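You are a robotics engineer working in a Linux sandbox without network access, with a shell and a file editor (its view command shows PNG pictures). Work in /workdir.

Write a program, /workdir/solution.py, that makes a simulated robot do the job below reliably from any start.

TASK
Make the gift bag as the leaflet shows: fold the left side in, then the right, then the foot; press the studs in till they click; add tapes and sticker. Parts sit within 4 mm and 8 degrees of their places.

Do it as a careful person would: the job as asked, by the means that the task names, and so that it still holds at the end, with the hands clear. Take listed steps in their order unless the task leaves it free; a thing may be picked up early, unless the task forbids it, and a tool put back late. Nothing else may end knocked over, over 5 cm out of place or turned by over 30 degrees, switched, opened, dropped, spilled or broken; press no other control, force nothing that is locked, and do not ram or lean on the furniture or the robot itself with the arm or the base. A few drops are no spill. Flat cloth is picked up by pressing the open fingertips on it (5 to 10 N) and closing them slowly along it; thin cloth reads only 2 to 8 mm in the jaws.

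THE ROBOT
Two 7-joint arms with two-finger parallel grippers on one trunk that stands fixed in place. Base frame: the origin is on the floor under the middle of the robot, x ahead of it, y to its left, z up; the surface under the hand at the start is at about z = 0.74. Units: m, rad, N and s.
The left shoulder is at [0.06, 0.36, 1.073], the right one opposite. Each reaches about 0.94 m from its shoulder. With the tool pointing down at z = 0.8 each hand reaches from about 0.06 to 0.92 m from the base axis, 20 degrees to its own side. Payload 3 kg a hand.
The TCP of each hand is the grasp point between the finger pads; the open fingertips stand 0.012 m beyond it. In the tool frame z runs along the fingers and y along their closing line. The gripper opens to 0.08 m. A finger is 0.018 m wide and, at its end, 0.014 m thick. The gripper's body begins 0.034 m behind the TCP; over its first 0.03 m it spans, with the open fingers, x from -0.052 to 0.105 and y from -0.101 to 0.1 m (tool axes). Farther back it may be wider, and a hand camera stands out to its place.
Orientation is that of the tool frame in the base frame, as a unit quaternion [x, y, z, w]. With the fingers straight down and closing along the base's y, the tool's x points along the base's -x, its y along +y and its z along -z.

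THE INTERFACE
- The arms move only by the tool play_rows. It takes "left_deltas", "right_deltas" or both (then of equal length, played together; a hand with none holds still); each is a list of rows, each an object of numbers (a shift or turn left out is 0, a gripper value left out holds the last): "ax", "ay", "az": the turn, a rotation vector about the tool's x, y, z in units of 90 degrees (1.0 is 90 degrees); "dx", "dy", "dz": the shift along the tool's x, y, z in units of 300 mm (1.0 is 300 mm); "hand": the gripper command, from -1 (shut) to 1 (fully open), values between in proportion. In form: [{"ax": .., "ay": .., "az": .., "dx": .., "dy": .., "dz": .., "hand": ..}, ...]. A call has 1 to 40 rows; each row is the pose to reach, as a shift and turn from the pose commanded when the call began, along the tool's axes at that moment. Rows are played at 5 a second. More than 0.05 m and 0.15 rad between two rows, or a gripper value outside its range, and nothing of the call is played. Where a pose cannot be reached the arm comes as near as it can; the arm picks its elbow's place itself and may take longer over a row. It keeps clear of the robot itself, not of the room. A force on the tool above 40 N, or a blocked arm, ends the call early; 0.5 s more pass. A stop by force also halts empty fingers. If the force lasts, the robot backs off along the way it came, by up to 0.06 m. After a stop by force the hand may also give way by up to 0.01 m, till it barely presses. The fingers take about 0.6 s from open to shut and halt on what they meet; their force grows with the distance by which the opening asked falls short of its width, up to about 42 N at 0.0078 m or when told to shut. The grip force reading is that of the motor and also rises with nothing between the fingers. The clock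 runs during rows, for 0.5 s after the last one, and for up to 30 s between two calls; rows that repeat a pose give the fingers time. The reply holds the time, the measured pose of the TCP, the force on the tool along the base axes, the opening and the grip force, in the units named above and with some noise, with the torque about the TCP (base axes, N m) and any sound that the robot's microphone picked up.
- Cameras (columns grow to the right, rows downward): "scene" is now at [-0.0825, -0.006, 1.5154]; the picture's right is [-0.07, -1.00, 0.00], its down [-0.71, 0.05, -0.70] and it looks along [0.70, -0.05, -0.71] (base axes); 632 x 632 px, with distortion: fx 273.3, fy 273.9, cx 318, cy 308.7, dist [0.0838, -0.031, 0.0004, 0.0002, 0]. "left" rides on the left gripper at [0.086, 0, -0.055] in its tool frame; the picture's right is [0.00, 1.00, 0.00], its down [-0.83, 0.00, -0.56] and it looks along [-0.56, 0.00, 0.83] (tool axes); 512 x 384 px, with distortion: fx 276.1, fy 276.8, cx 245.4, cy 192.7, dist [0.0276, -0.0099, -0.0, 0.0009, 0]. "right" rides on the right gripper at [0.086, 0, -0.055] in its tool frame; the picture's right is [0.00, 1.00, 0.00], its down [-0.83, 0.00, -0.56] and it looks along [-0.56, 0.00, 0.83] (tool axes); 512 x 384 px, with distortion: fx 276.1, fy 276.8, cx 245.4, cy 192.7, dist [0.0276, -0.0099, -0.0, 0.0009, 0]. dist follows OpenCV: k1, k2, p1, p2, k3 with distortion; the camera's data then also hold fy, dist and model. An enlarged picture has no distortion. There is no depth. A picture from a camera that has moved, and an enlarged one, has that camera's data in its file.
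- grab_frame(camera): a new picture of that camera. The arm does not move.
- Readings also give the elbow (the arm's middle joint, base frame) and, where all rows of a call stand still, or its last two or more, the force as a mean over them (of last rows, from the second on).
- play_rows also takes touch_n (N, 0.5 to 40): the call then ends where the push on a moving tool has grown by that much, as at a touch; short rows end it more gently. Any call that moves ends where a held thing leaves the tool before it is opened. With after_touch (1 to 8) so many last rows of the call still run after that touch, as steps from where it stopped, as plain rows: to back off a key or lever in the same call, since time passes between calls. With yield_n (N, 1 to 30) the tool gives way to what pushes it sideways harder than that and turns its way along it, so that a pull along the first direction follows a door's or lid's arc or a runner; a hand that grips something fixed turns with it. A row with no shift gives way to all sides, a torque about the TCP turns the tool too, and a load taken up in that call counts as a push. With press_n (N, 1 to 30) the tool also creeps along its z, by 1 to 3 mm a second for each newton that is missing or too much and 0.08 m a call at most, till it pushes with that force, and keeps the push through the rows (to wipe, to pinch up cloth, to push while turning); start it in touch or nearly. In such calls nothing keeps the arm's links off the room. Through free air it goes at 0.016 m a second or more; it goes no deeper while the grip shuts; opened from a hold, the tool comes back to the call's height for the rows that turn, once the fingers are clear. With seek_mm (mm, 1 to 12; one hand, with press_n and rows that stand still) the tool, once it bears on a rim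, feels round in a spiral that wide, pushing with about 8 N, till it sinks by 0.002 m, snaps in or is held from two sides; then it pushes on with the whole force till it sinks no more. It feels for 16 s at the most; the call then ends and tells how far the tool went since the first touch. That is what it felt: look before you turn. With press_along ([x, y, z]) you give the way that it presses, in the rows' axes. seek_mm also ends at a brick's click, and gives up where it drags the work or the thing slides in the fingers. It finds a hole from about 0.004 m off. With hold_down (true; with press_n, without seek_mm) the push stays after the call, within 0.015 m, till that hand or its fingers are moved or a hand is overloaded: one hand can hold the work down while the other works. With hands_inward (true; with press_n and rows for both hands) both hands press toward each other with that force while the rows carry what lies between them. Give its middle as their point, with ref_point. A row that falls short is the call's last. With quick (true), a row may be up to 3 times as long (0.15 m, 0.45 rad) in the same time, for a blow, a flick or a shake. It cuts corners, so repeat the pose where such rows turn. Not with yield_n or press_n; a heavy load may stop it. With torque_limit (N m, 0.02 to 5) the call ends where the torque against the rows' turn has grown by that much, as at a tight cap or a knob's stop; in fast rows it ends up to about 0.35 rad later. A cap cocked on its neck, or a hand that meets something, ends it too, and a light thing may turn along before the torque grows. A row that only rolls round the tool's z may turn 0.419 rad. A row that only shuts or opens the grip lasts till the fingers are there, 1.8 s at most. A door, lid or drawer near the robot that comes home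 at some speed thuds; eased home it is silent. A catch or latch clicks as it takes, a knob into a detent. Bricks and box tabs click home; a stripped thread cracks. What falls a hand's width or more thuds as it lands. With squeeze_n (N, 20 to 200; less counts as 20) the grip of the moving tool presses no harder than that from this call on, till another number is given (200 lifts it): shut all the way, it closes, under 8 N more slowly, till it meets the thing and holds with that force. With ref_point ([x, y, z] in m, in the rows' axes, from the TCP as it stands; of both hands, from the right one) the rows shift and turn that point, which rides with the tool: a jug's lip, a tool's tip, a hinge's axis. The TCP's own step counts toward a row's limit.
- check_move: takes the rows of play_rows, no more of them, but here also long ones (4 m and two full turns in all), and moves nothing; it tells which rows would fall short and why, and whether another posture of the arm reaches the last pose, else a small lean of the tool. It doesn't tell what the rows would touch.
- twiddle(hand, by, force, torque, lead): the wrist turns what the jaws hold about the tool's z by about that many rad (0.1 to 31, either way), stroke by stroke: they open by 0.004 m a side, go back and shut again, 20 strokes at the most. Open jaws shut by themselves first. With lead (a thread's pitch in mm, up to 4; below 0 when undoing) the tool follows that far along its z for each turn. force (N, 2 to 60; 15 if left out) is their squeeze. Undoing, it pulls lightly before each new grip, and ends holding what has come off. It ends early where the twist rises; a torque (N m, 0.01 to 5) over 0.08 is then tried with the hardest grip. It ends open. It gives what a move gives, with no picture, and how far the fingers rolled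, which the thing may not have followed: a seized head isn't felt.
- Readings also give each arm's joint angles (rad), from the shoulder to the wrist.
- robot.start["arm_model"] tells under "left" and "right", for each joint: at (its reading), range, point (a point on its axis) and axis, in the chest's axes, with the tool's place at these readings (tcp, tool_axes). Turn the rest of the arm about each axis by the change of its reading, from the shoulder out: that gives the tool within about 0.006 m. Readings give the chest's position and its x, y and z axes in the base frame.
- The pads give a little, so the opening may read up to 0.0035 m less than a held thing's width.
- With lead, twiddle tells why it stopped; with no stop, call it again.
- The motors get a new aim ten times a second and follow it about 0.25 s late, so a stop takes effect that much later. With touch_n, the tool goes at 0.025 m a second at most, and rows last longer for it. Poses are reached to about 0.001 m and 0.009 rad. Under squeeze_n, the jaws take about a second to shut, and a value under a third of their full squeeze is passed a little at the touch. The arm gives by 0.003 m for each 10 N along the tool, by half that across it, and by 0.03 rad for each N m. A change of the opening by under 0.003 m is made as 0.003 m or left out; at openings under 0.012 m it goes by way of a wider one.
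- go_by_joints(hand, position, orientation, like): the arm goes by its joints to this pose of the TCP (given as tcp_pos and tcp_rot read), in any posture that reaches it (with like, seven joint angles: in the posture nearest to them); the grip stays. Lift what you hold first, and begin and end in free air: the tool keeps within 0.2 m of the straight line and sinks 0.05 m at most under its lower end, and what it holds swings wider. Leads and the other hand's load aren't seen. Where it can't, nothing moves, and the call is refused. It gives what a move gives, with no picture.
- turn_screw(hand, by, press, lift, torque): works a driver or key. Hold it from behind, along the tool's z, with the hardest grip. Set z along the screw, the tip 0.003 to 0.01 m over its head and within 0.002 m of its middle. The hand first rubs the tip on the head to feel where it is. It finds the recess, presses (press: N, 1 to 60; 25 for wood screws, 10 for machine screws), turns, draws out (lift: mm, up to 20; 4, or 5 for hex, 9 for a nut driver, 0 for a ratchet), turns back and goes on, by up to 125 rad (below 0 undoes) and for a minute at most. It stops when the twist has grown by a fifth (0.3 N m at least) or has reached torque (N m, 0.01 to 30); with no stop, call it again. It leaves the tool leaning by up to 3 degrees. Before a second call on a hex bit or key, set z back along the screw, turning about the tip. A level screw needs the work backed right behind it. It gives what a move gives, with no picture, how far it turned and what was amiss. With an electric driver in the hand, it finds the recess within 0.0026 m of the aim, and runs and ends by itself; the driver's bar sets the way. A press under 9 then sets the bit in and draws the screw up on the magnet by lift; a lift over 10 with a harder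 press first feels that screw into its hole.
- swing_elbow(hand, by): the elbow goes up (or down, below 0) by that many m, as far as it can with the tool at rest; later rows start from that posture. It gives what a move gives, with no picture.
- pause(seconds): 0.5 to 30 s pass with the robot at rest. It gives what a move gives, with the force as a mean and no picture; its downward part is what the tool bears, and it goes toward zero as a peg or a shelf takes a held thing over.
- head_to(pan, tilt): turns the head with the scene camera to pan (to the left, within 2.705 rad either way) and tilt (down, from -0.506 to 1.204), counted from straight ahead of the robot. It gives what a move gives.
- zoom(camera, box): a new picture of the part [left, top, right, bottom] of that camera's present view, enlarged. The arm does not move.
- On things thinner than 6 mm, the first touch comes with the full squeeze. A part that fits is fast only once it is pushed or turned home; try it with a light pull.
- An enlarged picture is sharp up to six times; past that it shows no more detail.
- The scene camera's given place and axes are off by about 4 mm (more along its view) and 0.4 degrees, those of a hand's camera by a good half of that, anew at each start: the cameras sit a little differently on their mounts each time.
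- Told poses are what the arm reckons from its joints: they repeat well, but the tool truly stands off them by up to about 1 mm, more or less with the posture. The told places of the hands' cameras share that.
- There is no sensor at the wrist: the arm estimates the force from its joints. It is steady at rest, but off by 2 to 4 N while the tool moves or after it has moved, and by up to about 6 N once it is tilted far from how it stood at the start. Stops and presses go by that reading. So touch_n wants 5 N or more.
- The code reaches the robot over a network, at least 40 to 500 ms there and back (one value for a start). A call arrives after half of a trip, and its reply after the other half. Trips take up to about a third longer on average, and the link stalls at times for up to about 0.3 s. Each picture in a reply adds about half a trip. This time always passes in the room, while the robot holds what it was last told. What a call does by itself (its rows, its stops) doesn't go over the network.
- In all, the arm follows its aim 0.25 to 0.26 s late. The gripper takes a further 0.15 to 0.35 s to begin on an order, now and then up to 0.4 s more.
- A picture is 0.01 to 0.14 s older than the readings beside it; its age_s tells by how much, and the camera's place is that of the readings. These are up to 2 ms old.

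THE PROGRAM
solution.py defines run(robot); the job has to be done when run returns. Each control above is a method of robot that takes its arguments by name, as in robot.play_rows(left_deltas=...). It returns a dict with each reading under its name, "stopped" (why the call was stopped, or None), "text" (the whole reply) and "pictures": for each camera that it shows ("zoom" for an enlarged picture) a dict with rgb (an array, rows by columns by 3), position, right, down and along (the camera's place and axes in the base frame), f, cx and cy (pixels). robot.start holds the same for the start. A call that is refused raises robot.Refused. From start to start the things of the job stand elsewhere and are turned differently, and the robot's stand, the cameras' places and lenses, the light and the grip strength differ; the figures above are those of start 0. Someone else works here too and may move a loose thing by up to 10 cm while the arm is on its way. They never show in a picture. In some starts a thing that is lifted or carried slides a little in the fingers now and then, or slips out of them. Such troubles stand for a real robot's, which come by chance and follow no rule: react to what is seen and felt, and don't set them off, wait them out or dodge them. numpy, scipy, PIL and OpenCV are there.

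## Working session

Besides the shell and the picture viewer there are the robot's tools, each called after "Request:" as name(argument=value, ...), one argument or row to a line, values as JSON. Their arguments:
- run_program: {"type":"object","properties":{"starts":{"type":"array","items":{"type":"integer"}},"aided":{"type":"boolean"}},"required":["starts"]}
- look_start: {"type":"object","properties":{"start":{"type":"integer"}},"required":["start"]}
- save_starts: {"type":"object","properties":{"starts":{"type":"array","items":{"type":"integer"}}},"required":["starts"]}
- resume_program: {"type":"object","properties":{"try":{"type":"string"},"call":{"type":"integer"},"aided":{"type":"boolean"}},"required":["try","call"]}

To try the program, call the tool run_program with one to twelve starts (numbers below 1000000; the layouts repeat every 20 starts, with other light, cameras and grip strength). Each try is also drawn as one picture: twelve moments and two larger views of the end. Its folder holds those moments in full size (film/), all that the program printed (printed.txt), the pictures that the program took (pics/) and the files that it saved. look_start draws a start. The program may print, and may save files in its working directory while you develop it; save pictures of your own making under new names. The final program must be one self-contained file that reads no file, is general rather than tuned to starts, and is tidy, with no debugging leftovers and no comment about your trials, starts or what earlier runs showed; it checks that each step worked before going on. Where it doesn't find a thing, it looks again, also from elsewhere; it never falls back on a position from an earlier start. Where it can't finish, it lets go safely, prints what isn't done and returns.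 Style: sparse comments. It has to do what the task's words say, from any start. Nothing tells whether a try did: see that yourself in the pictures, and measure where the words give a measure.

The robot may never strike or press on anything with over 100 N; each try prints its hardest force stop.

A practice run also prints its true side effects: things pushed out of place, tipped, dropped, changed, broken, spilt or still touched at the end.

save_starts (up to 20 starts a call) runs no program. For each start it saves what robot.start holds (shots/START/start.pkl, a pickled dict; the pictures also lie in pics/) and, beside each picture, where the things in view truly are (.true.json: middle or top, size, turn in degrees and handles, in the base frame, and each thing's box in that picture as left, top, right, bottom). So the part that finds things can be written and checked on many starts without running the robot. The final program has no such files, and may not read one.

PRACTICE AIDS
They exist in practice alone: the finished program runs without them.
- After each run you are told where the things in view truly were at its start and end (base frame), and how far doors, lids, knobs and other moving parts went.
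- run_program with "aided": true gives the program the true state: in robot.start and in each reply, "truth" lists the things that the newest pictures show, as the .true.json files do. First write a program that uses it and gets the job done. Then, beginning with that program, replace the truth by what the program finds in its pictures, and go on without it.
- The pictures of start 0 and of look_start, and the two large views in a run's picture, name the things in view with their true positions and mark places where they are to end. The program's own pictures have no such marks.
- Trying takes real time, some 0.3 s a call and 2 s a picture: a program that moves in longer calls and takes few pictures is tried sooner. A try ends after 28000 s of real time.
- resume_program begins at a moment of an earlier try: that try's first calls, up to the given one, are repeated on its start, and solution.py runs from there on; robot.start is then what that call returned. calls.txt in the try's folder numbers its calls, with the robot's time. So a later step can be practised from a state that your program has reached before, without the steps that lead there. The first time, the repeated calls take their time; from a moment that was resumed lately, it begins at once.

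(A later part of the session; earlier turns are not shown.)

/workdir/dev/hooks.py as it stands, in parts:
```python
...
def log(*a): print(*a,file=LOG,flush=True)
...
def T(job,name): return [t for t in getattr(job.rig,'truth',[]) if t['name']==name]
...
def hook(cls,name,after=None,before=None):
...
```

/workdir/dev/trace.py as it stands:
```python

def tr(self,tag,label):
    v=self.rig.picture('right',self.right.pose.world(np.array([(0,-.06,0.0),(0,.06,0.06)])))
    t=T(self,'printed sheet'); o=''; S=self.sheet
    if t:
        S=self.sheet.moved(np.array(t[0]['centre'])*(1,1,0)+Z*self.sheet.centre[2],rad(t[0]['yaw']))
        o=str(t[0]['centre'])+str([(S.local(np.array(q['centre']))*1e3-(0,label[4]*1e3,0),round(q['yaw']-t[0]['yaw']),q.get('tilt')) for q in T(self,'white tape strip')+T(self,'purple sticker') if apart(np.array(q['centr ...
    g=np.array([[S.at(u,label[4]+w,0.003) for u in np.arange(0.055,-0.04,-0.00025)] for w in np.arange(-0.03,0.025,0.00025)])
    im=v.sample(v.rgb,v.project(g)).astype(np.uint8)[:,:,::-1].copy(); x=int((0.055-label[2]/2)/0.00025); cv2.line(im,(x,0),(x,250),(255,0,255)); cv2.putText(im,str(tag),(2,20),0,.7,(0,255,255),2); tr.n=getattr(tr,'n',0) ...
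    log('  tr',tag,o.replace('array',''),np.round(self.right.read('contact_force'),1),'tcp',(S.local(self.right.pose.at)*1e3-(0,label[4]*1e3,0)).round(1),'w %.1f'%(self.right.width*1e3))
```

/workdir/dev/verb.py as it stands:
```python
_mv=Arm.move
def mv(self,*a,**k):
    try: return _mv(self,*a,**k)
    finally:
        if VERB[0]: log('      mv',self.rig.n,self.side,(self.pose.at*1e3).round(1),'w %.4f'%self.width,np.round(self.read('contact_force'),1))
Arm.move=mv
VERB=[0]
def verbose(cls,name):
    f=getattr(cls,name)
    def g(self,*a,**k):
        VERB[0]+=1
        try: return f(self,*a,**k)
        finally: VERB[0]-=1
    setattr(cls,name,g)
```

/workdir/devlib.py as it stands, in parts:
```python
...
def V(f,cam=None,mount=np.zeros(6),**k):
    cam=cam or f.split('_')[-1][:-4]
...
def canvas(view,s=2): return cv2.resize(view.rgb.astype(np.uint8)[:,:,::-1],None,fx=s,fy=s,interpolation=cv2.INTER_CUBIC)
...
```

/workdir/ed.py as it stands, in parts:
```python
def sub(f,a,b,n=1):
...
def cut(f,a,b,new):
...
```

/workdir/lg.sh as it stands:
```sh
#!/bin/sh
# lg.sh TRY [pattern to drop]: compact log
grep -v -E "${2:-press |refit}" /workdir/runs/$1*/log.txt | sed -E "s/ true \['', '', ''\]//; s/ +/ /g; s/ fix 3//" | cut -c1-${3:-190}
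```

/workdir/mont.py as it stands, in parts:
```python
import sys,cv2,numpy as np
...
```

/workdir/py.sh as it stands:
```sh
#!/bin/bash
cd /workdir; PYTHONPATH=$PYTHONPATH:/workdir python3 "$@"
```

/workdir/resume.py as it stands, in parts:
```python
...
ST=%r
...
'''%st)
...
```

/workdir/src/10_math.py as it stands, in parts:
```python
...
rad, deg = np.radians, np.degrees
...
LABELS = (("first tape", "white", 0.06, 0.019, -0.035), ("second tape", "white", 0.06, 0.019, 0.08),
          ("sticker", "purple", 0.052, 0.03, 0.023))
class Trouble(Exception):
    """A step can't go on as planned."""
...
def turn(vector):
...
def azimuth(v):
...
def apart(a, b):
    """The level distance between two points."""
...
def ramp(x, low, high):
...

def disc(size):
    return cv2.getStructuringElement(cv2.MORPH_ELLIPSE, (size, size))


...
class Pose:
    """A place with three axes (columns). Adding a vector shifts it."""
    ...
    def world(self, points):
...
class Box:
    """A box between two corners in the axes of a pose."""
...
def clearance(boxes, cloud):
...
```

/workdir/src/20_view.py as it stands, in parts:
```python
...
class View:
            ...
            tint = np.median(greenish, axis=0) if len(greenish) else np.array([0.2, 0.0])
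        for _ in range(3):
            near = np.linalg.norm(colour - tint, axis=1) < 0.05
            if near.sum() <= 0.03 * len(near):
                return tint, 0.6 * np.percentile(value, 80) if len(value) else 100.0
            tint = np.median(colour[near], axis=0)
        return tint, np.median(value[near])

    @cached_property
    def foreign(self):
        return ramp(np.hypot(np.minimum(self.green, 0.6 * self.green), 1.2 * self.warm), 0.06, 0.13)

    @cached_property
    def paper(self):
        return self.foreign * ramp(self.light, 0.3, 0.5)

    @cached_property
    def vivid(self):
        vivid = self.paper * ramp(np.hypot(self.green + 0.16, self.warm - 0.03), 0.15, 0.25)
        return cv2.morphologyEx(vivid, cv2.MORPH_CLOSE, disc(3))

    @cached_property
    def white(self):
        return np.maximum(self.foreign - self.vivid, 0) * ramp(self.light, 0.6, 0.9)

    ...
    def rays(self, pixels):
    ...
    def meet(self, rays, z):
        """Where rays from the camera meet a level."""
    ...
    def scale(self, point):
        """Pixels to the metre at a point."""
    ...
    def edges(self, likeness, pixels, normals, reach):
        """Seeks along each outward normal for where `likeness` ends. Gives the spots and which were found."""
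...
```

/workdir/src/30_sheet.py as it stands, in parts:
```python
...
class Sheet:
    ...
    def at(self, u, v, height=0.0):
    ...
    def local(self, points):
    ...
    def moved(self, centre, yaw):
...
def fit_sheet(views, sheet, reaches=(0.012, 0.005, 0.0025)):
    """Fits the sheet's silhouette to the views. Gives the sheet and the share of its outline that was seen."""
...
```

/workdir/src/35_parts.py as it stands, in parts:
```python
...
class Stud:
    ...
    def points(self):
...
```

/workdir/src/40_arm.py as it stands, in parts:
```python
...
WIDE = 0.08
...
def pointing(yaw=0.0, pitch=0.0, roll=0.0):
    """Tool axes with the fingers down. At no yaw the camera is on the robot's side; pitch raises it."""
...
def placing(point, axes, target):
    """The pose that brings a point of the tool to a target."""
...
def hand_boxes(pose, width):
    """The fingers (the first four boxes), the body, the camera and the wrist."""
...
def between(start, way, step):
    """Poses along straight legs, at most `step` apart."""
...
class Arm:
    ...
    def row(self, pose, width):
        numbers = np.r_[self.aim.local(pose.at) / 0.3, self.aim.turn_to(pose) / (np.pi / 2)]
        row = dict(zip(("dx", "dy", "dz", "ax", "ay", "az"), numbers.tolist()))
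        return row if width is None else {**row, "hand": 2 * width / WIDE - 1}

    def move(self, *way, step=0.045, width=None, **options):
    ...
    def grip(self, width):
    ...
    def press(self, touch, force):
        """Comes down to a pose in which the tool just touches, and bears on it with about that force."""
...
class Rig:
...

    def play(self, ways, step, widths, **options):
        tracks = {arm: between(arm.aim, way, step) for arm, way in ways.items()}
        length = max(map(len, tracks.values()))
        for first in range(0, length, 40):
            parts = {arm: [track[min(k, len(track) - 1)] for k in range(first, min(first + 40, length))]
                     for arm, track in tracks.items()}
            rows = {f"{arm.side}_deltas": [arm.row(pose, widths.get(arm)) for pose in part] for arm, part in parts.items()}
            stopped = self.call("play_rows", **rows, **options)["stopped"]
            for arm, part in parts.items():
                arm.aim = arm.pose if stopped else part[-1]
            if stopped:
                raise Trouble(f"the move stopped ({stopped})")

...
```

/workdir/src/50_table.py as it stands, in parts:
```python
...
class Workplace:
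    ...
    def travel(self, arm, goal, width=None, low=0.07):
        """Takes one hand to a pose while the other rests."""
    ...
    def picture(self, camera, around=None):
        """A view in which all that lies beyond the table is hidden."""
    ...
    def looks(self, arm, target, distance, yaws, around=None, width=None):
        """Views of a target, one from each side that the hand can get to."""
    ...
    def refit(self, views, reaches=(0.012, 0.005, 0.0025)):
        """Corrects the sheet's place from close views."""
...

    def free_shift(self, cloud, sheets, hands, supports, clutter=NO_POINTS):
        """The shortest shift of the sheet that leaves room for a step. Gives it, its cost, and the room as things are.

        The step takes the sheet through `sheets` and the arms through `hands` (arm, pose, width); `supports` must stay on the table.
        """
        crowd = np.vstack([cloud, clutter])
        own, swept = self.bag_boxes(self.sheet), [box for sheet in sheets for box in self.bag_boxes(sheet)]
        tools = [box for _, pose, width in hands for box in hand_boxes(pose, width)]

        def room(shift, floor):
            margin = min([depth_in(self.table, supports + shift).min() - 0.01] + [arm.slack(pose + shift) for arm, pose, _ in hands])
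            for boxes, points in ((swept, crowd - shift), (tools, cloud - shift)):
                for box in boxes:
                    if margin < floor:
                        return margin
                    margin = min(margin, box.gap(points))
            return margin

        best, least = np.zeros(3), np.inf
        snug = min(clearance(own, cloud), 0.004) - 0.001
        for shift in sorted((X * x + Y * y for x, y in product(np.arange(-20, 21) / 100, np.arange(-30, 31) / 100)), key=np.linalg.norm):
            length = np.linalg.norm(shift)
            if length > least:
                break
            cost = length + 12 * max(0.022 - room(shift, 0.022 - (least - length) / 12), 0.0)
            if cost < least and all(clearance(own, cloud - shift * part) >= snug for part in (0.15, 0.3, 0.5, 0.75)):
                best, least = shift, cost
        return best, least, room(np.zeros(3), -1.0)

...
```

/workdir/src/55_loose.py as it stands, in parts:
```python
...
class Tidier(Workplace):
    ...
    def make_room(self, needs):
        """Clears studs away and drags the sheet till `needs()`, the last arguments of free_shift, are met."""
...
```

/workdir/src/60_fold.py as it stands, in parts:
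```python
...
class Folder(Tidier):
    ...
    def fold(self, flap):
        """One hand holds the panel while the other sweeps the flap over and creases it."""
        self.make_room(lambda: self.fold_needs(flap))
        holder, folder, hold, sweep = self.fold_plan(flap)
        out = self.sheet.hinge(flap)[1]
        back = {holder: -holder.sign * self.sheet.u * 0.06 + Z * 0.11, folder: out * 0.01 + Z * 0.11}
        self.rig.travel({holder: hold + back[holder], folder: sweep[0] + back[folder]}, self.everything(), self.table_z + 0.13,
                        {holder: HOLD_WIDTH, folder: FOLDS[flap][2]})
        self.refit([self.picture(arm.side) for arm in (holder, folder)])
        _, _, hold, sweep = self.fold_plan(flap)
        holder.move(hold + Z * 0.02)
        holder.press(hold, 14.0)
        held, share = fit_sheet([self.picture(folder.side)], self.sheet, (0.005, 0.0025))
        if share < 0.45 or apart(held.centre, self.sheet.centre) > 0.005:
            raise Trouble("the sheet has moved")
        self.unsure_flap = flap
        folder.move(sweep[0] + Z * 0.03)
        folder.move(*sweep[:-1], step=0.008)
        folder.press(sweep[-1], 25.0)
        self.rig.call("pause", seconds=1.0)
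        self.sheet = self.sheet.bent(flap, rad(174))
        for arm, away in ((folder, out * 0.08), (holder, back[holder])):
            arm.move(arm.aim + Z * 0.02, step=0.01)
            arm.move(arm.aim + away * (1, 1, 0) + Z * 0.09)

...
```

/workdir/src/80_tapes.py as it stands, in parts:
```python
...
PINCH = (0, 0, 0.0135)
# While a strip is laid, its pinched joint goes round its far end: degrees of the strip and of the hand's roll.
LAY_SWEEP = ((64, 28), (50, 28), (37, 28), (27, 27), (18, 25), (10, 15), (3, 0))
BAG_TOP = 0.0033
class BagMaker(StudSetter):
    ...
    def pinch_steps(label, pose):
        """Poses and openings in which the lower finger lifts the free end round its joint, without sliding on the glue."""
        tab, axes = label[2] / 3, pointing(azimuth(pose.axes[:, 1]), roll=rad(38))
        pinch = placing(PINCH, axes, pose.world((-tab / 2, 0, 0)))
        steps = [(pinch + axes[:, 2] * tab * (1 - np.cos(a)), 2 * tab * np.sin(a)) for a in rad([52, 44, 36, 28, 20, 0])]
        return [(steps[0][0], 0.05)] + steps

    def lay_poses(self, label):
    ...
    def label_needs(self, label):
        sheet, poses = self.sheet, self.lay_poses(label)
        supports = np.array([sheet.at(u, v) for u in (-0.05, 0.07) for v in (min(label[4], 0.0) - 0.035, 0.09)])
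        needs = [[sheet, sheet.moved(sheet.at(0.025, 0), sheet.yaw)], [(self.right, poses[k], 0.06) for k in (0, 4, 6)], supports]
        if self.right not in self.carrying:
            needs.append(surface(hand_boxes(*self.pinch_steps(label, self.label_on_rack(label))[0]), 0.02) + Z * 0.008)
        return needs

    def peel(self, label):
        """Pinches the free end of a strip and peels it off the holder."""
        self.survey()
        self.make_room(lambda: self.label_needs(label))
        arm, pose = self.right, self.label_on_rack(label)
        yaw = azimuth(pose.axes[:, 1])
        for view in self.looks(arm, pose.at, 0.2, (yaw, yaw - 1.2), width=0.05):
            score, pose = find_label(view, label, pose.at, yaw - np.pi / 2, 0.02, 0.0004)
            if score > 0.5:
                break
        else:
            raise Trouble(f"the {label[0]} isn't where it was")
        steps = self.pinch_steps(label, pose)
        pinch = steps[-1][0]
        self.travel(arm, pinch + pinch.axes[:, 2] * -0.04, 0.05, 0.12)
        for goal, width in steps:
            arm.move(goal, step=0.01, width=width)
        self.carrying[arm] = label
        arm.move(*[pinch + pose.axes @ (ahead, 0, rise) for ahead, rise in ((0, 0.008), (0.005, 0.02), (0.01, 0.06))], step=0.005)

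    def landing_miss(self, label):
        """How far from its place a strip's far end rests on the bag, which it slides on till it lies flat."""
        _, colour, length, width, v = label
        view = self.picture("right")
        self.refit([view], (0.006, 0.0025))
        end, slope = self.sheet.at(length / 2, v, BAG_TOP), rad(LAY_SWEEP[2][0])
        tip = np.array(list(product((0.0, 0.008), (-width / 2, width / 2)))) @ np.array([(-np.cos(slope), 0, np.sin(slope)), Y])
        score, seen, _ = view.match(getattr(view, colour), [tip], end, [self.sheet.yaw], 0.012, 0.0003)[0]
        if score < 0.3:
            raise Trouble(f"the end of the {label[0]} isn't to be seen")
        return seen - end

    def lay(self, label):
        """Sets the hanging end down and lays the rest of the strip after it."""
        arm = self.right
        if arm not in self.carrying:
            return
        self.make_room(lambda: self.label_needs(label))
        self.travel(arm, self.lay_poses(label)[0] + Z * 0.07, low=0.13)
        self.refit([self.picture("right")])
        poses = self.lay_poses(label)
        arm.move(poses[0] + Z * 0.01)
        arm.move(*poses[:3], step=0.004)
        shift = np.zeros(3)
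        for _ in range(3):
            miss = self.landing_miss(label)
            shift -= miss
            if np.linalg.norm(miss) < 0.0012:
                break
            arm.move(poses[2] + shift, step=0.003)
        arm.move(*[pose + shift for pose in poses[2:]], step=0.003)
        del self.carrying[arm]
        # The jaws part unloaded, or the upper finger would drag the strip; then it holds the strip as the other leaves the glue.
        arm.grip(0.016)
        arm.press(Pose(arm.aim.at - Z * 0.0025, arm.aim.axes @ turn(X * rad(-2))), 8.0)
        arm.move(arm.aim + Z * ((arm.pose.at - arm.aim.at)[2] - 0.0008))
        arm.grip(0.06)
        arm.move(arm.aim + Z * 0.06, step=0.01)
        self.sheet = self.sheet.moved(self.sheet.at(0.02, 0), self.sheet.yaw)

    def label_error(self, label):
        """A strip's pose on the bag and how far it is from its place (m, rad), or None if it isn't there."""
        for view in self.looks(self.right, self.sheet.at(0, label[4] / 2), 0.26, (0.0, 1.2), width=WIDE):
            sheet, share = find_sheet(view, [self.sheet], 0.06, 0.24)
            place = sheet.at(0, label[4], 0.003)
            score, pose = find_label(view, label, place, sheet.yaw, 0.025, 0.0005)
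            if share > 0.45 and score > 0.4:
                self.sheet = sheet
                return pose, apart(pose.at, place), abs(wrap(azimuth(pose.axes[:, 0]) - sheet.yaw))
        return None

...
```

```bash
cd /workdir && ./lg.sh 050 'xxxx' 170; python3 mont.py /tmp/a.png 6 260 runs/050_start46/tr*.png
```

```text
 265 0 >attempt laying the second tape
 265 0 free_shift [0. 0. 0.] cost 0.000 room 0.026
 267 419 refit S(0.496 -0.033 -88) err [1. 2.4 0.3] -0.2 ang [180. 180. 175.] true ['179.6', '179.7', '179.6']
 tr end [0.495, -0.036, 0.741][(([ 9.8, -0.3, 14.7]), 0, 3)] [-0.4 -0.2 0.5] tcp [-12. 1.3 20.5] w 0.2
 tr 16 [0.495, -0.036, 0.74][(([ 4.8, -0.1, 14.7]), 0, 8)] [-0.3 -0.3 0.6] tcp [-11.8 1.3 20.3] w 16.1
 tr 40 [0.495, -0.036, 0.74][(([-0.2, 0.1, 2.7]), -1, 0)] [-0.4 -0.4 0.5] tcp [-11.8 1.3 20.2] w 40.3
 tr up8 [0.495, -0.036, 0.74][(([-0.2, 0.1, 2.7]), -1, 0)] [-0.2 0.5 0. ] tcp [-12.1 1.3 28.7] w 40.3
 tr up20 [0.495, -0.036, 0.74][(([-0.2, 0.1, 2.7]), -1, 0)] [-0.5 0.3 0. ] tcp [-12. 0.9 40.2] w 40.3
 tr up40 [0.495, -0.036, 0.74][(([-0.2, 0.1, 2.7]), -1, 0)] [0.2 0. 1.1] tcp [-11.9 1.1 60.3] w 40.3
 281 434 >attempt smoothing the second tape
 283 437 label_error seen [ 1. 80.] 0.0 true [(array([-0.2, 80.1, 4. ]), -1.0)]
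 286 449 >attempt taking the sticker
 289 454 survey S(0.498 -0.035 -88) err [ 2. -0.1 0.3] 0.2 ang [180. 180. 176.] studs []
 289 454 free_shift [0. 0. 0.] cost 0.000 room 0.026
 301 475 peel w 0.0000
 301 475 >attempt laying the sticker
 301 475 free_shift [0. 0. 0.] cost 0.000 room 0.026
 304 480 refit S(0.496 -0.033 -88) err [-0.4 2.1 0.3] 0.4 ang [179. 180. 176.] true ['179.6', '179.7', '179.6']
 tr end [0.495, -0.035, 0.74][(([ 7.8, -1.3, 12.7]), 0, 1)] [ 0.1 -0.4 0.7] tcp [-10.3 0.1 20.7] w 0.0
 tr 16 [0.495, -0.035, 0.74][(([ 3.8, -1.1, 12.7]), 0, 7)] [-0.2 -0.3 0.7] tcp [-10.4 0.1 20.7] w 16.1
 tr 40 [0.495, -0.028, 0.74][(([ 2.2, -1.1, 11.7]), -1, 23)] [ 0. -0.3 0.8] tcp [-3. -0.1 20.8] w 40.1
 tr up8 [0.495, -0.028, 0.74][(([ 2.2, -1.1, 11.7]), -1, 21)] [-0.4 -0.8 0. ] tcp [-3.2 -0.1 29. ] w 40.1
 tr up20 [0.495, -0.028, 0.74][(([ 0.2, -1. , 5.7]), -1, 5)] [-0.6 -1.1 0.9] tcp [-3.2 0.9 41. ] w 40.1
 tr up40 [0.495, -0.028, 0.74][(([ 0.2, -1. , 5.7]), -1, 5)] [-0.6 -0.4 1. ] tcp [-3.4 0.1 61.2] w 40.1
 318 494 >attempt smoothing the sticker
 320 497 label_error seen [-0.5 23.5] 3.3 true [(array([ 0.2, 22. , 7. ]), -1.0)]
 323 509 >attempt parking
```

View /tmp/a.png

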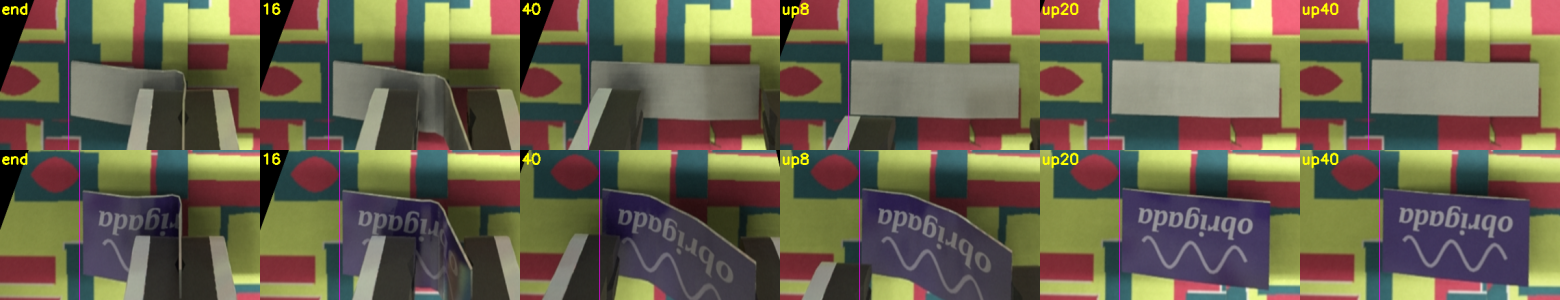

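```bash
cd /workdir; cat devlib.py picio.py; ls runs/049_start46/pics runs/050_start46/pics | grep png | tr '\n' ' '
```

```text
import glob,json,re,sys,time
src=''.join(open(f).read() for f in sorted(glob.glob('/workdir/src/*.py')))
exec(compile(src,'src','exec'))
from picio import load
from mont import mont
np.set_printoptions(precision=4,suppress=True,linewidth=220)
from tab2 import truth
def tsheet(s):
    t=[t for t in truth(s%20) if t['name']=='printed sheet'][0]
    return Sheet([*t['centre'][:2],0.741,rad(t['yaw']),*rad([19.6,19.6,32])])
def V(f,cam=None,mount=np.zeros(6),**k):
    cam=cam or f.split('_')[-1][:-4]
    return View(load(f),'scene' if cam=='zoom' else cam,mount,**k)
def canvas(view,s=2): return cv2.resize(view.rgb.astype(np.uint8)[:,:,::-1],None,fx=s,fy=s,interpolation=cv2.INTER_CUBIC)
def poly(im,view,pts,col=(255,0,255),hull=True):
    s=im.shape[1]/view.rgb.shape[1]; q=np.round(((view.project(pts)+.5)*s-.5)*8).astype(np.int32)
    cv2.polylines(im,[cv2.convexHull(q) if hull else q],True,col,1,cv2.LINE_AA,3)
def draw(view,sheet,reach=0.0025,s=2):
    im=canvas(view,s)
    for f in sheet.faces(): poly(im,view,f)
    for p in sheet.outline(view,reach)[3]: cv2.circle(im,tuple(np.round(((p+.5)*s-.5)*8).astype(int).tolist()),6*s,(0,0,255),-1,cv2.LINE_AA,3)
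    return im
import json,cv2,numpy as np
def load(path):
    j=json.load(open(path[:-4]+'.json'))
    p={k:(np.array(v) if isinstance(v,list) else v) for k,v in j.items()}
    p['rgb']=cv2.imread(path)[:,:,::-1].copy(); return p
305_left.png 306_right.png 307_scene.png 309_right.png 311_zoom.png 313_zoom.png 314_right.png 316_right.png 318_zoom.png 320_zoom.png 322_zoom.png 324_zoom.png 326_zoom.png 329_zoom.png 331_zoom.png 334_zoom.png 336_zoom.png 306_left.png 307_right.png 308_scene.png 310_right.png 314_zoom.png 316_zoom.png 318_zoom.png 320_zoom.png 322_zoom.png 324_zoom.png 326_right.png 333_zoom.png 335_right.png 349_right.png 353_zoom.png 355_zoom.png 358_zoom.png 360_zoom.png 362_zoom.png 364_zoom.png 366_right.png 
```

```bash
cd /workdir && ls runs/046_start46/pics | grep right.png | tr '\n' ' '; cat > /tmp/t.py <<'E'
from devlib import *
ims=[]
for f in ['runs/049_start46/pics/318_zoom.png','runs/049_start46/pics/320_zoom.png','runs/046_start46/pics/360_right.png','runs/050_start46/pics/353_zoom.png']:
    v=V(f,'right',tint=np.array([0.2,-0.0157]))
    g=lambda a:np.dstack([np.uint8(np.clip(a,0,1)*255)]*3)
    ch=np.hypot(v.green+0.16,v.warm-0.03)
    row=np.hstack([canvas(v,1),g(ch*2),g(v.purple)])
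    ims.append(row)
cv2.imwrite('/tmp/a.png',np.vstack(ims))
E
./py.sh /tmp/t.py
```

```text
251_right.png 257_right.png 269_right.png 272_right.png 274_right.png 285_right.png 293_right.png 305_right.png 308_right.png 310_right.png 322_right.png 331_right.png 337_right.png 349_right.png 352_right.png 357_right.png 360_right.png 366_right.png 369_right.png 374_right.png 377_right.png 382_right.png 386_right.png 
```

View /tmp/a.png

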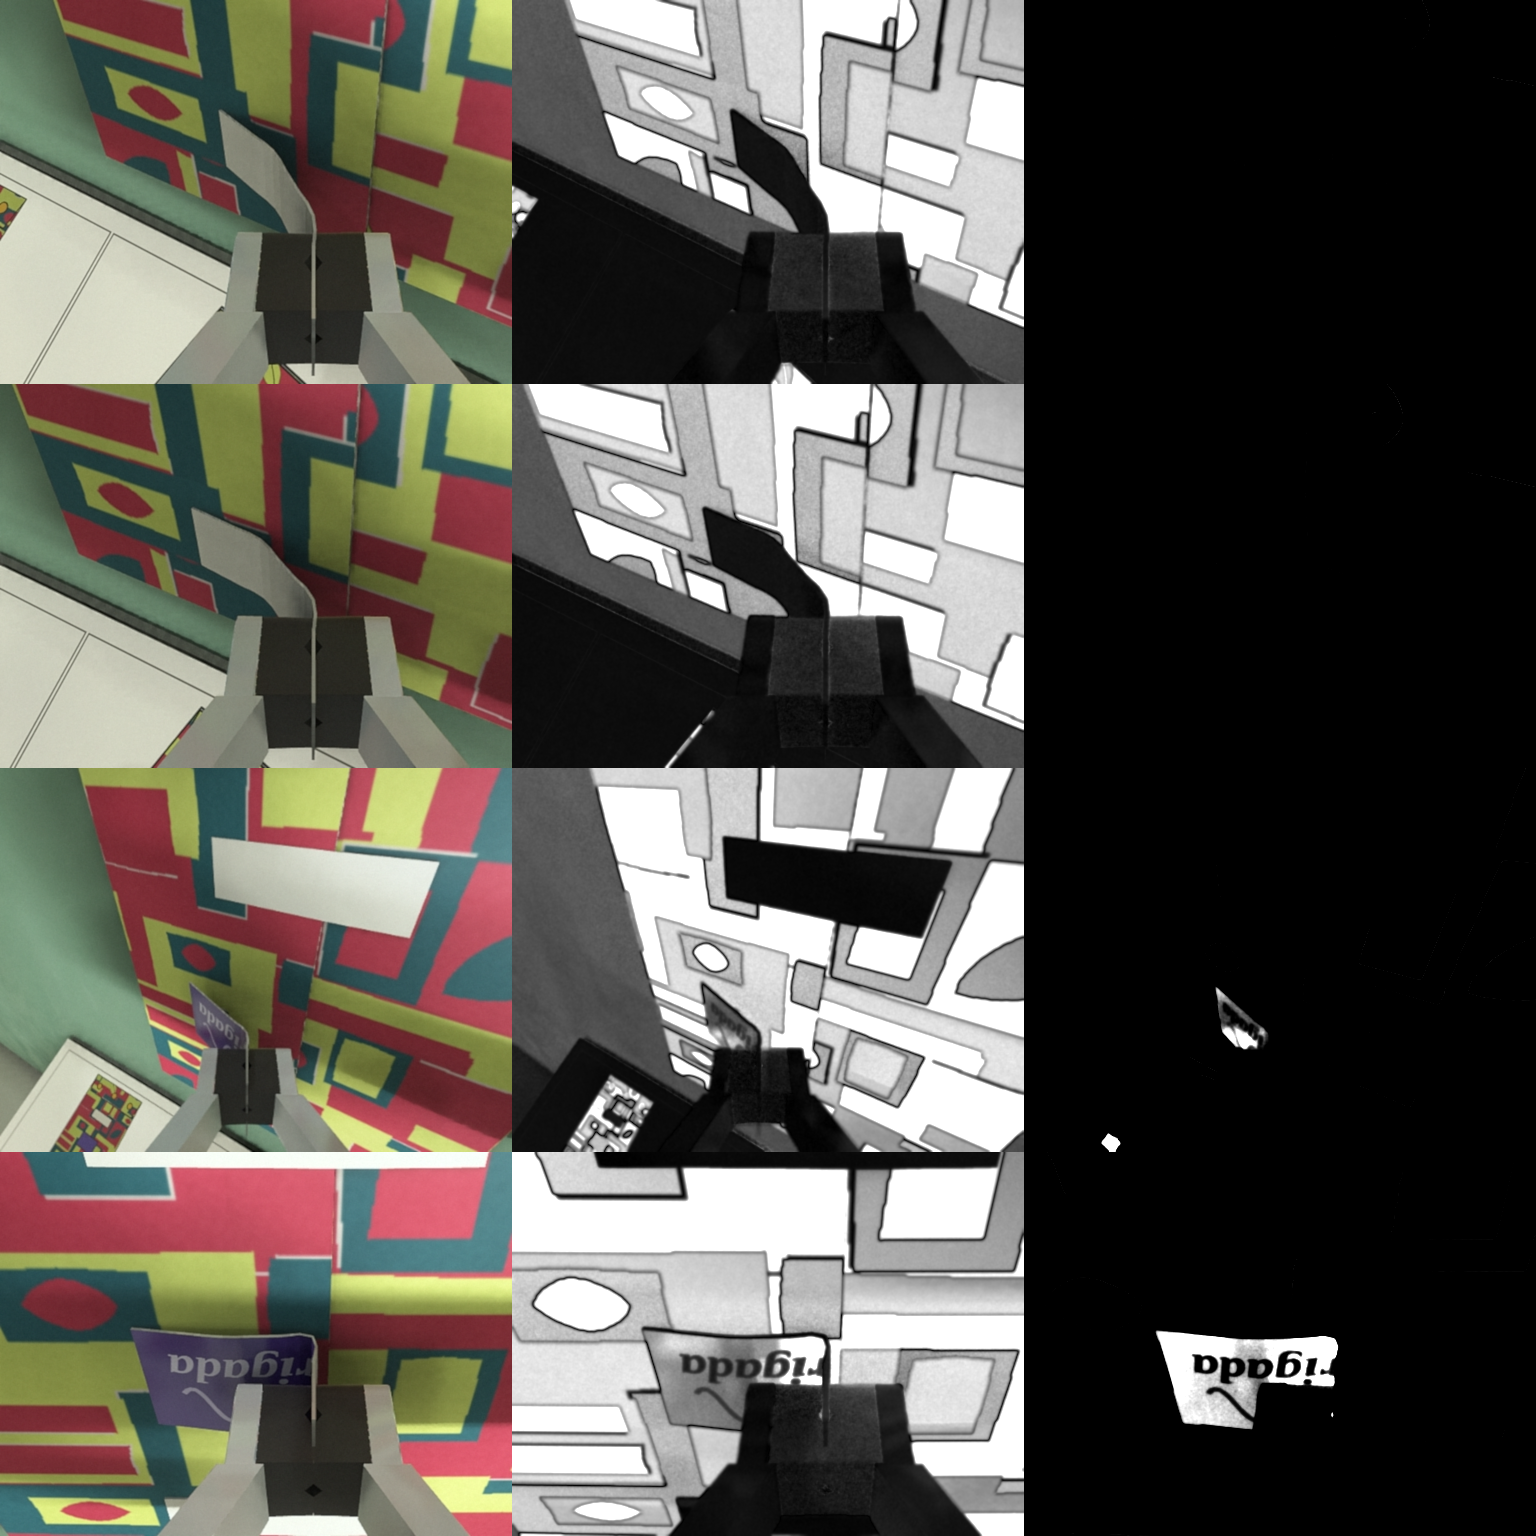

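```bash
cd /workdir && cat > /tmp/t.py <<'E'
from devlib import *
for f,pts in [('runs/050_start46/pics/353_zoom.png',[(160,220),(230,190),(290,195),(200,260),(100,120),(300,130),(400,30),(210,130),(300,10)]),('runs/046_start46/pics/360_right.png',[(200,240),(205,265),(230,262),(300,110),(230,30),(280,140),(240,220)]),('runs/049_start46/pics/318_zoom.png',[(240,150),(290,190),(255,110),(330,220),(230,60)])]:
    v=V(f,'right',tint=np.array([0.2,-0.0157]))
    print([(round(float(v.green[y,x]),2),round(float(v.warm[y,x]),2)) for x,y in pts])
st=[s for s in map(eval,open('runs/046_start46/states.txt')) if 'taking the sticker' in s['step']][0]
A=np.array; fx={k:Box(Pose(a,b),A(c),A(d)) for k,(a,b,c,d) in st['fixtures'].items()}
cloud=fx['leaflet'].points(0.004)
pose=Pose((0.592,-0.402,0.786),turn(Z*rad(-124))); tab=0.052/3
for roll in (38,34,30,26,22):
  o=[]
  for dyaw,pitch in [(0,0),(0,-6),(0,-10),(0,10),(5,0),(-5,0)]:
    axes=pointing(azimuth(pose.axes[:,1])+rad(dyaw),roll=rad(roll))@turn(Y*rad(pitch))
    p=placing(PINCH,axes,pose.world((-tab/2,0,0)))
    o.append([round(1e3*clearance(hand_boxes(p+axes[:,2]*d,0.05),cloud)) for d in (0.008,0,-0.04)])
  print(roll,o)
E
./py.sh /tmp/t.py
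```

```text
[(-0.41, -0.09), (-0.38, -0.09), (-0.74, -0.25), (-0.38, -0.08), (0.08, -0.23), (0.04, -0.28), (-0.67, 0.33), (0.15, 0.29), (-0.17, 0.02)]
[(-0.24, -0.0), (-0.6, -0.04), (-0.28, -0.02), (-0.17, 0.04), (0.08, -0.32), (-0.17, 0.05), (0.15, 0.3)]
[(-0.16, 0.07), (-0.16, 0.06), (0.16, 0.32), (-0.72, 0.4), (0.05, -0.17)]
38 [[3, 1, -1], [14, 12, -2], [14, 11, 0], [5, 3, -8], [9, 9, -2], [7, 5, -5]]
34 [[19, 17, 7], [20, 17, 6], [20, 17, 9], [19, 17, 7], [20, 17, 5], [18, 17, 7]]
30 [[26, 24, 16], [26, 24, 16], [26, 24, 19], [25, 24, 16], [26, 24, 14], [25, 24, 17]]
26 [[33, 31, 26], [32, 31, 26], [32, 31, 29], [32, 31, 26], [32, 30, 24], [32, 31, 27]]
22 [[40, 39, 37], [40, 39, 37], [40, 39, 39], [40, 39, 37], [39, 38, 35], [39, 39, 38]]
```

```bash
cd /workdir && cat > /tmp/e.py <<'E'
from ed import *
sub('20_view.py','''    @cached_property
    def wood(self):''','''    @cached_property
    def strip(self):
        """White, purple or a blend of the two, in any light."""
        blend = ramp(-self.green, 0.16, 0.8)
        off = np.hypot(self.green + 0.16 + 0.64 * blend, self.warm - 0.04 + 0.28 * blend)
        return cv2.morphologyEx(1 - ramp(off, 0.13, 0.21), cv2.MORPH_OPEN, disc(5))

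    @cached_property
    def wood(self):''')
sub('80_tapes.py','(18, 25), (10, 15), (3, 0))','(18, 25), (11, 15), (6, 0))')
sub('80_tapes.py','roll=rad(38))','roll=rad(30))')
sub('80_tapes.py','rad([52, 44, 36, 28, 20, 0])','rad([54, 45, 36, 28, 20, 0])')
sub('80_tapes.py','pinch.axes[:, 2] * -0.04, 0.05, 0.12)','pinch.axes[:, 2] * -0.03, 0.05, 0.12)')
cut('80_tapes.py','    def landing_miss','    def label_error','''    def landing_miss(self, label):
        """How far from its place a strip's far end rests on the bag, which it slides on till it lies flat."""
        _, _, length, width, v = label
        sheet, miss = self.sheet, np.zeros(3)
        corner = sheet.at(length / 2, v - width / 2, BAG_TOP)
        view = self.picture("right", corner + 0.04 * np.vstack([X, Y, -X, -Y]))
        end, side = (sheet.v, 0.85 * width, sheet.u), (0.4 * Z - sheet.u, 0.007, -sheet.v)
        for along, extent, out in (end, side, end, side):
            points = corner + miss + along * np.linspace(0.002, extent, 9)[:, None]
            pixels, normals = view.normals(points, points + 0.001 * along, points - 0.005 * out)
            found, good = view.edges(view.strip, pixels, normals, 0.008 * view.scale(corner))
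            if good.sum() > 3:
                miss += out * np.median(((view.meet(view.rays(found), points[:, 2:]) - points) @ out)[good])
        return miss

    def lay(self, label):
        """Sets the hanging end down and lays the rest of the strip after it."""
        arm = self.right
        if arm not in self.carrying:
            return
        self.make_room(lambda: self.label_needs(label))
        self.refit(list(self.looks(arm, self.sheet.at(0, -0.01), 0.26, [0.0])))
        poses = self.lay_poses(label)
        self.travel(arm, poses[0] + Z * 0.02, low=0.11)
        self.confirm_sheet(arm)
        arm.move(*poses[:4], step=0.004)
        shift = np.zeros(3)
        for _ in range(3):
            miss = self.landing_miss(label)
            shift -= miss
            if np.linalg.norm(miss) < 0.001:
                break
            arm.move(poses[3] + shift, step=0.003)
        arm.move(*[pose + shift for pose in poses[3:]], step=0.003)
        del self.carrying[arm]
        # The jaws part clear of the bag: a finger that touched the strip would drag it out of place.
        arm.grip(0.04)
        arm.move(arm.aim + Z * 0.05, step=0.004)

''')
sub('50_table.py','''    def free_shift(''','''    def confirm_sheet(self, arm):
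        seen, share = fit_sheet([self.picture(arm.side)], self.sheet, (0.005, 0.0025))
        if share < 0.45 or apart(seen.centre, self.sheet.centre) > 0.006:
            raise Trouble("the sheet has moved")

    def free_shift(''')
sub('60_fold.py','''        held, share = fit_sheet([self.picture(folder.side)], self.sheet, (0.005, 0.0025))
        if share < 0.45 or apart(held.centre, self.sheet.centre) > 0.005:
            raise Trouble("the sheet has moved")
''','''        self.confirm_sheet(folder)
''')
sub('80_tapes.py','[[sheet, sheet.moved(sheet.at(0.025, 0), sheet.yaw)], [(self.right, poses[k], 0.06) for k in (0, 4, 6)], supports]','[[sheet], [(self.right, poses[k], 0.04) for k in (0, 4, 6)], supports]')
E
./py.sh /tmp/e.py
cat >> dev/hooks.py <<'E'
def lab_true(job,label,tag):
    job.rig.picture('right'); t=T(job,'printed sheet')
    if t:
        s=job.sheet.moved(np.array(t[0]['centre']),rad(t[0]['yaw']))
        log('      ',tag,'bag',job.sheet.local(s.centre)*1e3,[(s.local(np.array(q['centre']))*1e3-(0,label[4]*1e3,0),q.get('tilt')) for q in T(job,'white tape strip')+T(job,'purple sticker') if apart(np.array(q['centre']),s.at(0,label[4]))<0.03])
_mv0=Arm.move
def mv0(self,*a,**k):
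    if k.get('step')==0.004 and len(a)==1 and self.side=='right' and abs((a[0].at-self.aim.at)[2]-0.05)<1e-6:
        lab_true(JOB[0],JOB[1],'open'); _mv0(self,self.aim+Z*0.025,**k); lab_true(JOB[0],JOB[1],'up25')
    return _mv0(self,*a,**k)
Arm.move=mv0
JOB=[0,0]
def setjob(j,l): JOB[:]=j,l; return ''
hook(BagMaker,'lay',before=setjob)
E
cat > /tmp/x.py <<'E'
_lp=BagMaker.lay_poses
BagMaker.lay_poses=lambda s,l:[p+np.array([(0.003,0.004,0),(0,0,0),(-0.003,-0.004,0)][LABELS.index(l)]) for p in _lp(s,l)]
verbose(BagMaker,'peel')
E
python3 resume.py 037_start46 'taking the first tape' dev/verb.py /tmp/x.py
```

```text
1661 solution.py
037_start46 212
```

Request:
resume_program(
  try="037_start46",
  call=212,
  aided=true,
)

```text
start 46: the program ran to its end; ended at 435 s after 66 calls; force stops 0; side effects: seam tape is still touched; picture: runs/051_start46/film.png
truly, at the start (base frame, m): printed sheet middle [0.457, -0.036, 0.74], turned -64.0 degrees; white tape strip middle [0.488, -0.333, 0.785], turned -124.0 degrees; white tape strip middle [0.538, -0.367, 0.785], turned -124.0 degrees; purple sticker middle [0.592, -0.402, 0.786], turned -124.0 degrees; gold press stud middle [0.417, 0.187, 0.747], turned -106.0 degrees; gold press stud middle [0.593, 0.283, 0.747], turned -99.0 degrees; gold press stud middle [0.425, -0.043, 0.748], turned -37.0 degrees; leaflet middle [0.73, -0.039, 0.873], turned -89.0 degrees; printed sheet right flap middle [0.512, -0.147, 0.756], turned to 19.7 degrees (shut 180.0, open 0.0); tape strip holder middle [0.531, -0.386, 0.762], turned -124.0 degrees; stud holder middle [0.468, 0.24, 0.748], turned -90.0 degrees; printed sheet left flap middle [0.404, 0.075, 0.756], turned to 19.7 degrees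 (shut 180.0, open 0.0); printed sheet foot flap middle [0.342, -0.092, 0.751], turned to 32.0 degrees (shut 180.0, open 0.0)
truly, at the end (base frame, m): printed sheet middle [0.495, -0.004, 0.74], turned -86.0 degrees; white tape strip middle [0.429, -0.45, 1.076], turned -2.0 degrees; white tape strip middle [0.538, -0.367, 0.785], turned -124.0 degrees; purple sticker middle [0.592, -0.402, 0.785], turned -124.0 degrees; gold press stud middle [0.402, 0.044, 0.749], turned -12.0 degrees; gold press stud middle [0.41, -0.065, 0.749], turned -94.0 degrees; gold press stud middle [0.406, -0.011, 0.749], turned -33.0 degrees; tape strip holder middle [0.531, -0.386, 0.762], turned -124.0 degrees; stud holder middle [0.468, 0.24, 0.748], turned -90.0 degrees
truly, parts that move: printed sheet right flap turns from 180 (shut) to 0 (open) degrees: 19.7 at the start, 19.7 to 179.7 on the way, 179.7 at the end; printed sheet left flap turns from 180 (shut) to 0 (open) degrees: 19.7 at the start, 19.7 to 179.6 on the way, 179.6 at the end; printed sheet foot flap turns from 180 (shut) to 0 (open) degrees: 32 at the start, 32 to 179.6 on the way, 179.6 at the end
smoothing the first tape: the first tape isn't on the bag
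smoothing the first tape: the first tape isn't on the bag
smoothing the first tape: the first tape isn't on the bag
smoothing the first tape: the first tape isn't on the bag
smoothing the first tape: the first tape isn't on the bag
['smoothing the first tape', 'taking the second tape', 'laying the second tape', 'smoothing the second tape', 'taking the sticker', 'laying the sticker', 'smoothing the sticker']
```

```bash
cd /workdir && ./lg.sh 051 'xxxx' 150
```

```text
 215 0 >attempt taking the first tape
 218 338 survey S(0.497 -0.008 -89) err [ 2.7 -0.2 0.2] 0.3 ang [180. 180. 167.] studs []
 218 338 free_shift [0. 0. 0.] cost 0.000 room 0.028
 mv 222 right [ 496.5 -322.5 789.5] w 0.0503 [ 1.8 -0.2 1.1]
 mv 223 right [ 496.6 -322.5 789.6] w 0.0323 [ 0.3 -0.6 0.6]
 mv 224 right [ 497.6 -321.2 791.5] w 0.0283 [ 0.4 -0.1 0.3]
 mv 225 right [ 497.4 -320.5 793.5] w 0.0234 [ 0.9 -0.4 0.6]
 mv 226 right [ 497.8 -320.5 794.9] w 0.0182 [1. 0.1 0.5]
 mv 227 right [ 498. -319.4 795.9] w 0.0133 [ 0.7 -0.9 1. ]
 mv 228 right [ 498.5 -319.4 796.9] w 0.0002 [-0.1 -1. 1.3]
 mv 229 right [ 492.7 -327.6 856.8] w 0.0004 [ 0.9 -0.5 1. ]
 229 356 peel w 0.0004
 229 356 >attempt laying the first tape
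 229 356 >lay 
 229 356 free_shift [0. 0. 0.] cost 0.000 room 0.028
 231 359 refit S(0.495 -0.007 -89) err [0.8 0.7 0.3] 0.3 ang [179. 179. 167.] true ['179.6', '179.7', '179.6']
 235 364 landing_miss [-5.3 0.3 0. ]
 237 366 landing_miss [ 0.5 -0. 0. ]
 open bag [-3.3 0.2 -1.3] [(array([ 0.7, 1.9, 16. ]), 23)]
 up25 bag [-3.3 0.2 -1.3] [(array([-7.4, 1.4, 29. ]), 54)]
 243 374 >attempt smoothing the first tape
 247 379 label_error true []
 247 379 >recover 
 249 383 survey S(0.497 -0.004 -86) err [1.9 0.4 0.2] 0.4 ang [180. 180. 167.] studs []
 253 391 label_error true []
 253 391 >recover 
 256 396 survey S(0.497 -0.004 -86) err [1.8 0.4 0.2] 0.3 ang [180. 180. 167.] studs []
 261 405 label_error true []
 261 405 >recover 
 263 409 survey S(0.497 -0.004 -86) err [2. 0.4 0.2] 0.4 ang [180. 180. 167.] studs []
 267 417 label_error true []
 267 417 >recover 
 270 422 survey S(0.497 -0.004 -86) err [1.8 0.4 0.2] 0.3 ang [180. 180. 167.] studs []
 275 431 label_error true []
 275 431 >recover 
 278 435 survey S(0.497 -0.004 -86) err [1.9 0.3 0.2] 0.4 ang [180. 180. 167.] studs []
 278 435 >attempt parking
```

```bash
cd /workdir; cat > /tmp/e.py <<'E'
from ed import *
sub('80_tapes.py','(18, 25), (11, 15), (6, 0))','(18, 25), (11, 15), (1.5, -10))')
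cut('80_tapes.py','        arm.move(*[pose + shift for pose in poses[3:]]','    def label_error','''        arm.move(*[pose + shift for pose in poses[3:-1]], step=0.003)
        arm.press(poses[-1] + shift, 7.0)
        del self.carrying[arm]
        # The hand gives way as the jaws part: one finger stays on the strip while the other leaves the glue.
        arm.move(arm.aim, arm.aim + arm.aim.axes[:, 1] * 0.022, step=0.002, width=0.004 * np.arange(1, 12))
        arm.move(arm.aim + Z * 0.05, step=0.004)

''')
cut('40_arm.py','    def play(self','            stopped = self.call','''    def play(self, ways, step, widths, **options):
        """Moves hands along their ways. A hand's width is one for all rows, or one for each."""
        tracks = {arm: between(arm.aim, way, step) for arm, way in ways.items()}
        length = max(map(len, tracks.values()))
        for first in range(0, length, 40):
            numbers = range(first, min(first + 40, length))
            rows = {f"{arm.side}_deltas": [arm.row(nth(track, k), nth(np.atleast_1d(widths.get(arm)), k)) for k in numbers]
                    for arm, track in tracks.items()}
''')
sub('40_arm.py','''            for arm, part in parts.items():
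                arm.aim = arm.pose if stopped else part[-1]''','''            for arm, track in tracks.items():
                arm.aim = arm.pose if stopped else nth(track, numbers[-1])''')
sub('40_arm.py','"hand": 2 * width / WIDE - 1}','"hand": float(2 * width / WIDE - 1)}')
sub('10_math.py','def disc(size):','''def nth(items, k):
    return items[min(k, len(items) - 1)]


def disc(size):''')
cut('/workdir/dev/hooks.py','def mv0','Arm.move=mv0','''def mv0(self,*a,**k):
    if isinstance(k.get('width'),np.ndarray): lab_true(JOB[0],JOB[1],'pressed')
    if k.get('step')==0.004 and len(a)==1 and self.side=='right' and abs((a[0].at-self.aim.at)[2]-0.05)<1e-6:
        lab_true(JOB[0],JOB[1],'open %.1fN'%self.load)
    return _mv0(self,*a,**k)
''')
E
./py.sh /tmp/e.py
cat > /tmp/x.py <<'E'
_lp=BagMaker.lay_poses
BagMaker.lay_poses=lambda s,l:[p+np.array([(0.003,0.004,0),(0,0,0),(-0.003,-0.004,0)][LABELS.index(l)]) for p in _lp(s,l)]
_lt=lab_true
def lab_true(j,l,tag): tr(j,tag,l)
_lm=BagMaker.landing_miss
def lm(s,l):
    r=_lm(s,l); tr(s,'miss',l); return r
BagMaker.landing_miss=lm
E
python3 resume.py 037_start46 'taking the first tape' dev/trace.py /tmp/x.py
```

```text
1669 solution.py
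037_start46 212
```

Request:
resume_program(
  try="037_start46",
  call=212,
  aided=true,
)

```text
start 46: the program ran to its end; ended at 503 s after 106 calls; force stops 1, the hardest at 429 N; side effects: press stud on the floor; press stud does not stay where it was left; picture: runs/052_start46/film.png
truly, at the start (base frame, m): printed sheet middle [0.457, -0.036, 0.74], turned -64.0 degrees; white tape strip middle [0.488, -0.333, 0.785], turned -124.0 degrees; white tape strip middle [0.538, -0.367, 0.785], turned -124.0 degrees; purple sticker middle [0.592, -0.402, 0.786], turned -124.0 degrees; gold press stud middle [0.417, 0.187, 0.747], turned -106.0 degrees; gold press stud middle [0.593, 0.283, 0.747], turned -99.0 degrees; gold press stud middle [0.425, -0.043, 0.748], turned -37.0 degrees; leaflet middle [0.73, -0.039, 0.873], turned -89.0 degrees; printed sheet right flap middle [0.512, -0.147, 0.756], turned to 19.7 degrees (shut 180.0, open 0.0); tape strip holder middle [0.531, -0.386, 0.762], turned -124.0 degrees; stud holder middle [0.468, 0.24, 0.748], turned -90.0 degrees; printed sheet left flap middle [0.404, 0.075, 0.756], turned to 19.7 degrees (shut 180.0, open 0.0); printed sheet foot flap middle [0.342, -0.092, 0.751], turned to 32.0 degrees (shut 180.0, open 0.0)
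truly, at the end (base frame, m): printed sheet middle [0.508, 0.032, 0.74], turned -94.0 degrees; white tape strip middle [0.593, 0.077, 0.743], turned 72.0 degrees; white tape strip middle [0.472, -0.014, 0.815], turned -96.0 degrees; purple sticker middle [0.592, -0.402, 0.785], turned -124.0 degrees; gold press stud middle [0.423, 0.093, 0.749], turned -20.0 degrees; gold press stud middle [0.718, 0.541, -11.869], turned -107.0 degrees; gold press stud middle [0.39, 0.121, 0.733], turned 170.0 degrees; tape strip holder middle [0.531, -0.386, 0.762], turned -124.0 degrees; stud holder middle [0.468, 0.24, 0.748], turned -90.0 degrees
truly, parts that move: printed sheet right flap turns from 180 (shut) to 0 (open) degrees: 19.7 at the start, 19.7 to 180.3 on the way, 114.8 at the end; printed sheet left flap turns from 180 (shut) to 0 (open) degrees: 19.7 at the start, 19.7 to 180.1 on the way, 178.9 at the end; printed sheet foot flap turns from 180 (shut) to 0 (open) degrees: 32 at the start, 32 to 180.3 on the way, 179.6 at the end
laying the second tape: the move stopped (stopped in row 4 (right hand): the force on the tool passed its limit at 429 N (the readings are from after the stop); the commanded pose is now the measured one)
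getting clear: the move stopped (stopped in row 3 (right hand): the held thing left the tool; the commanded pose is now the measured one)
smoothing the second tape: the second tape isn't on the bag
smoothing the second tape: the second tape isn't on the bag
smoothing the second tape: the second tape isn't on the bag
smoothing the second tape: the second tape isn't on the bag
smoothing the second tape: the second tape isn't on the bag
['smoothing the second tape', 'taking the sticker', 'laying the sticker', 'smoothing the sticker']
```

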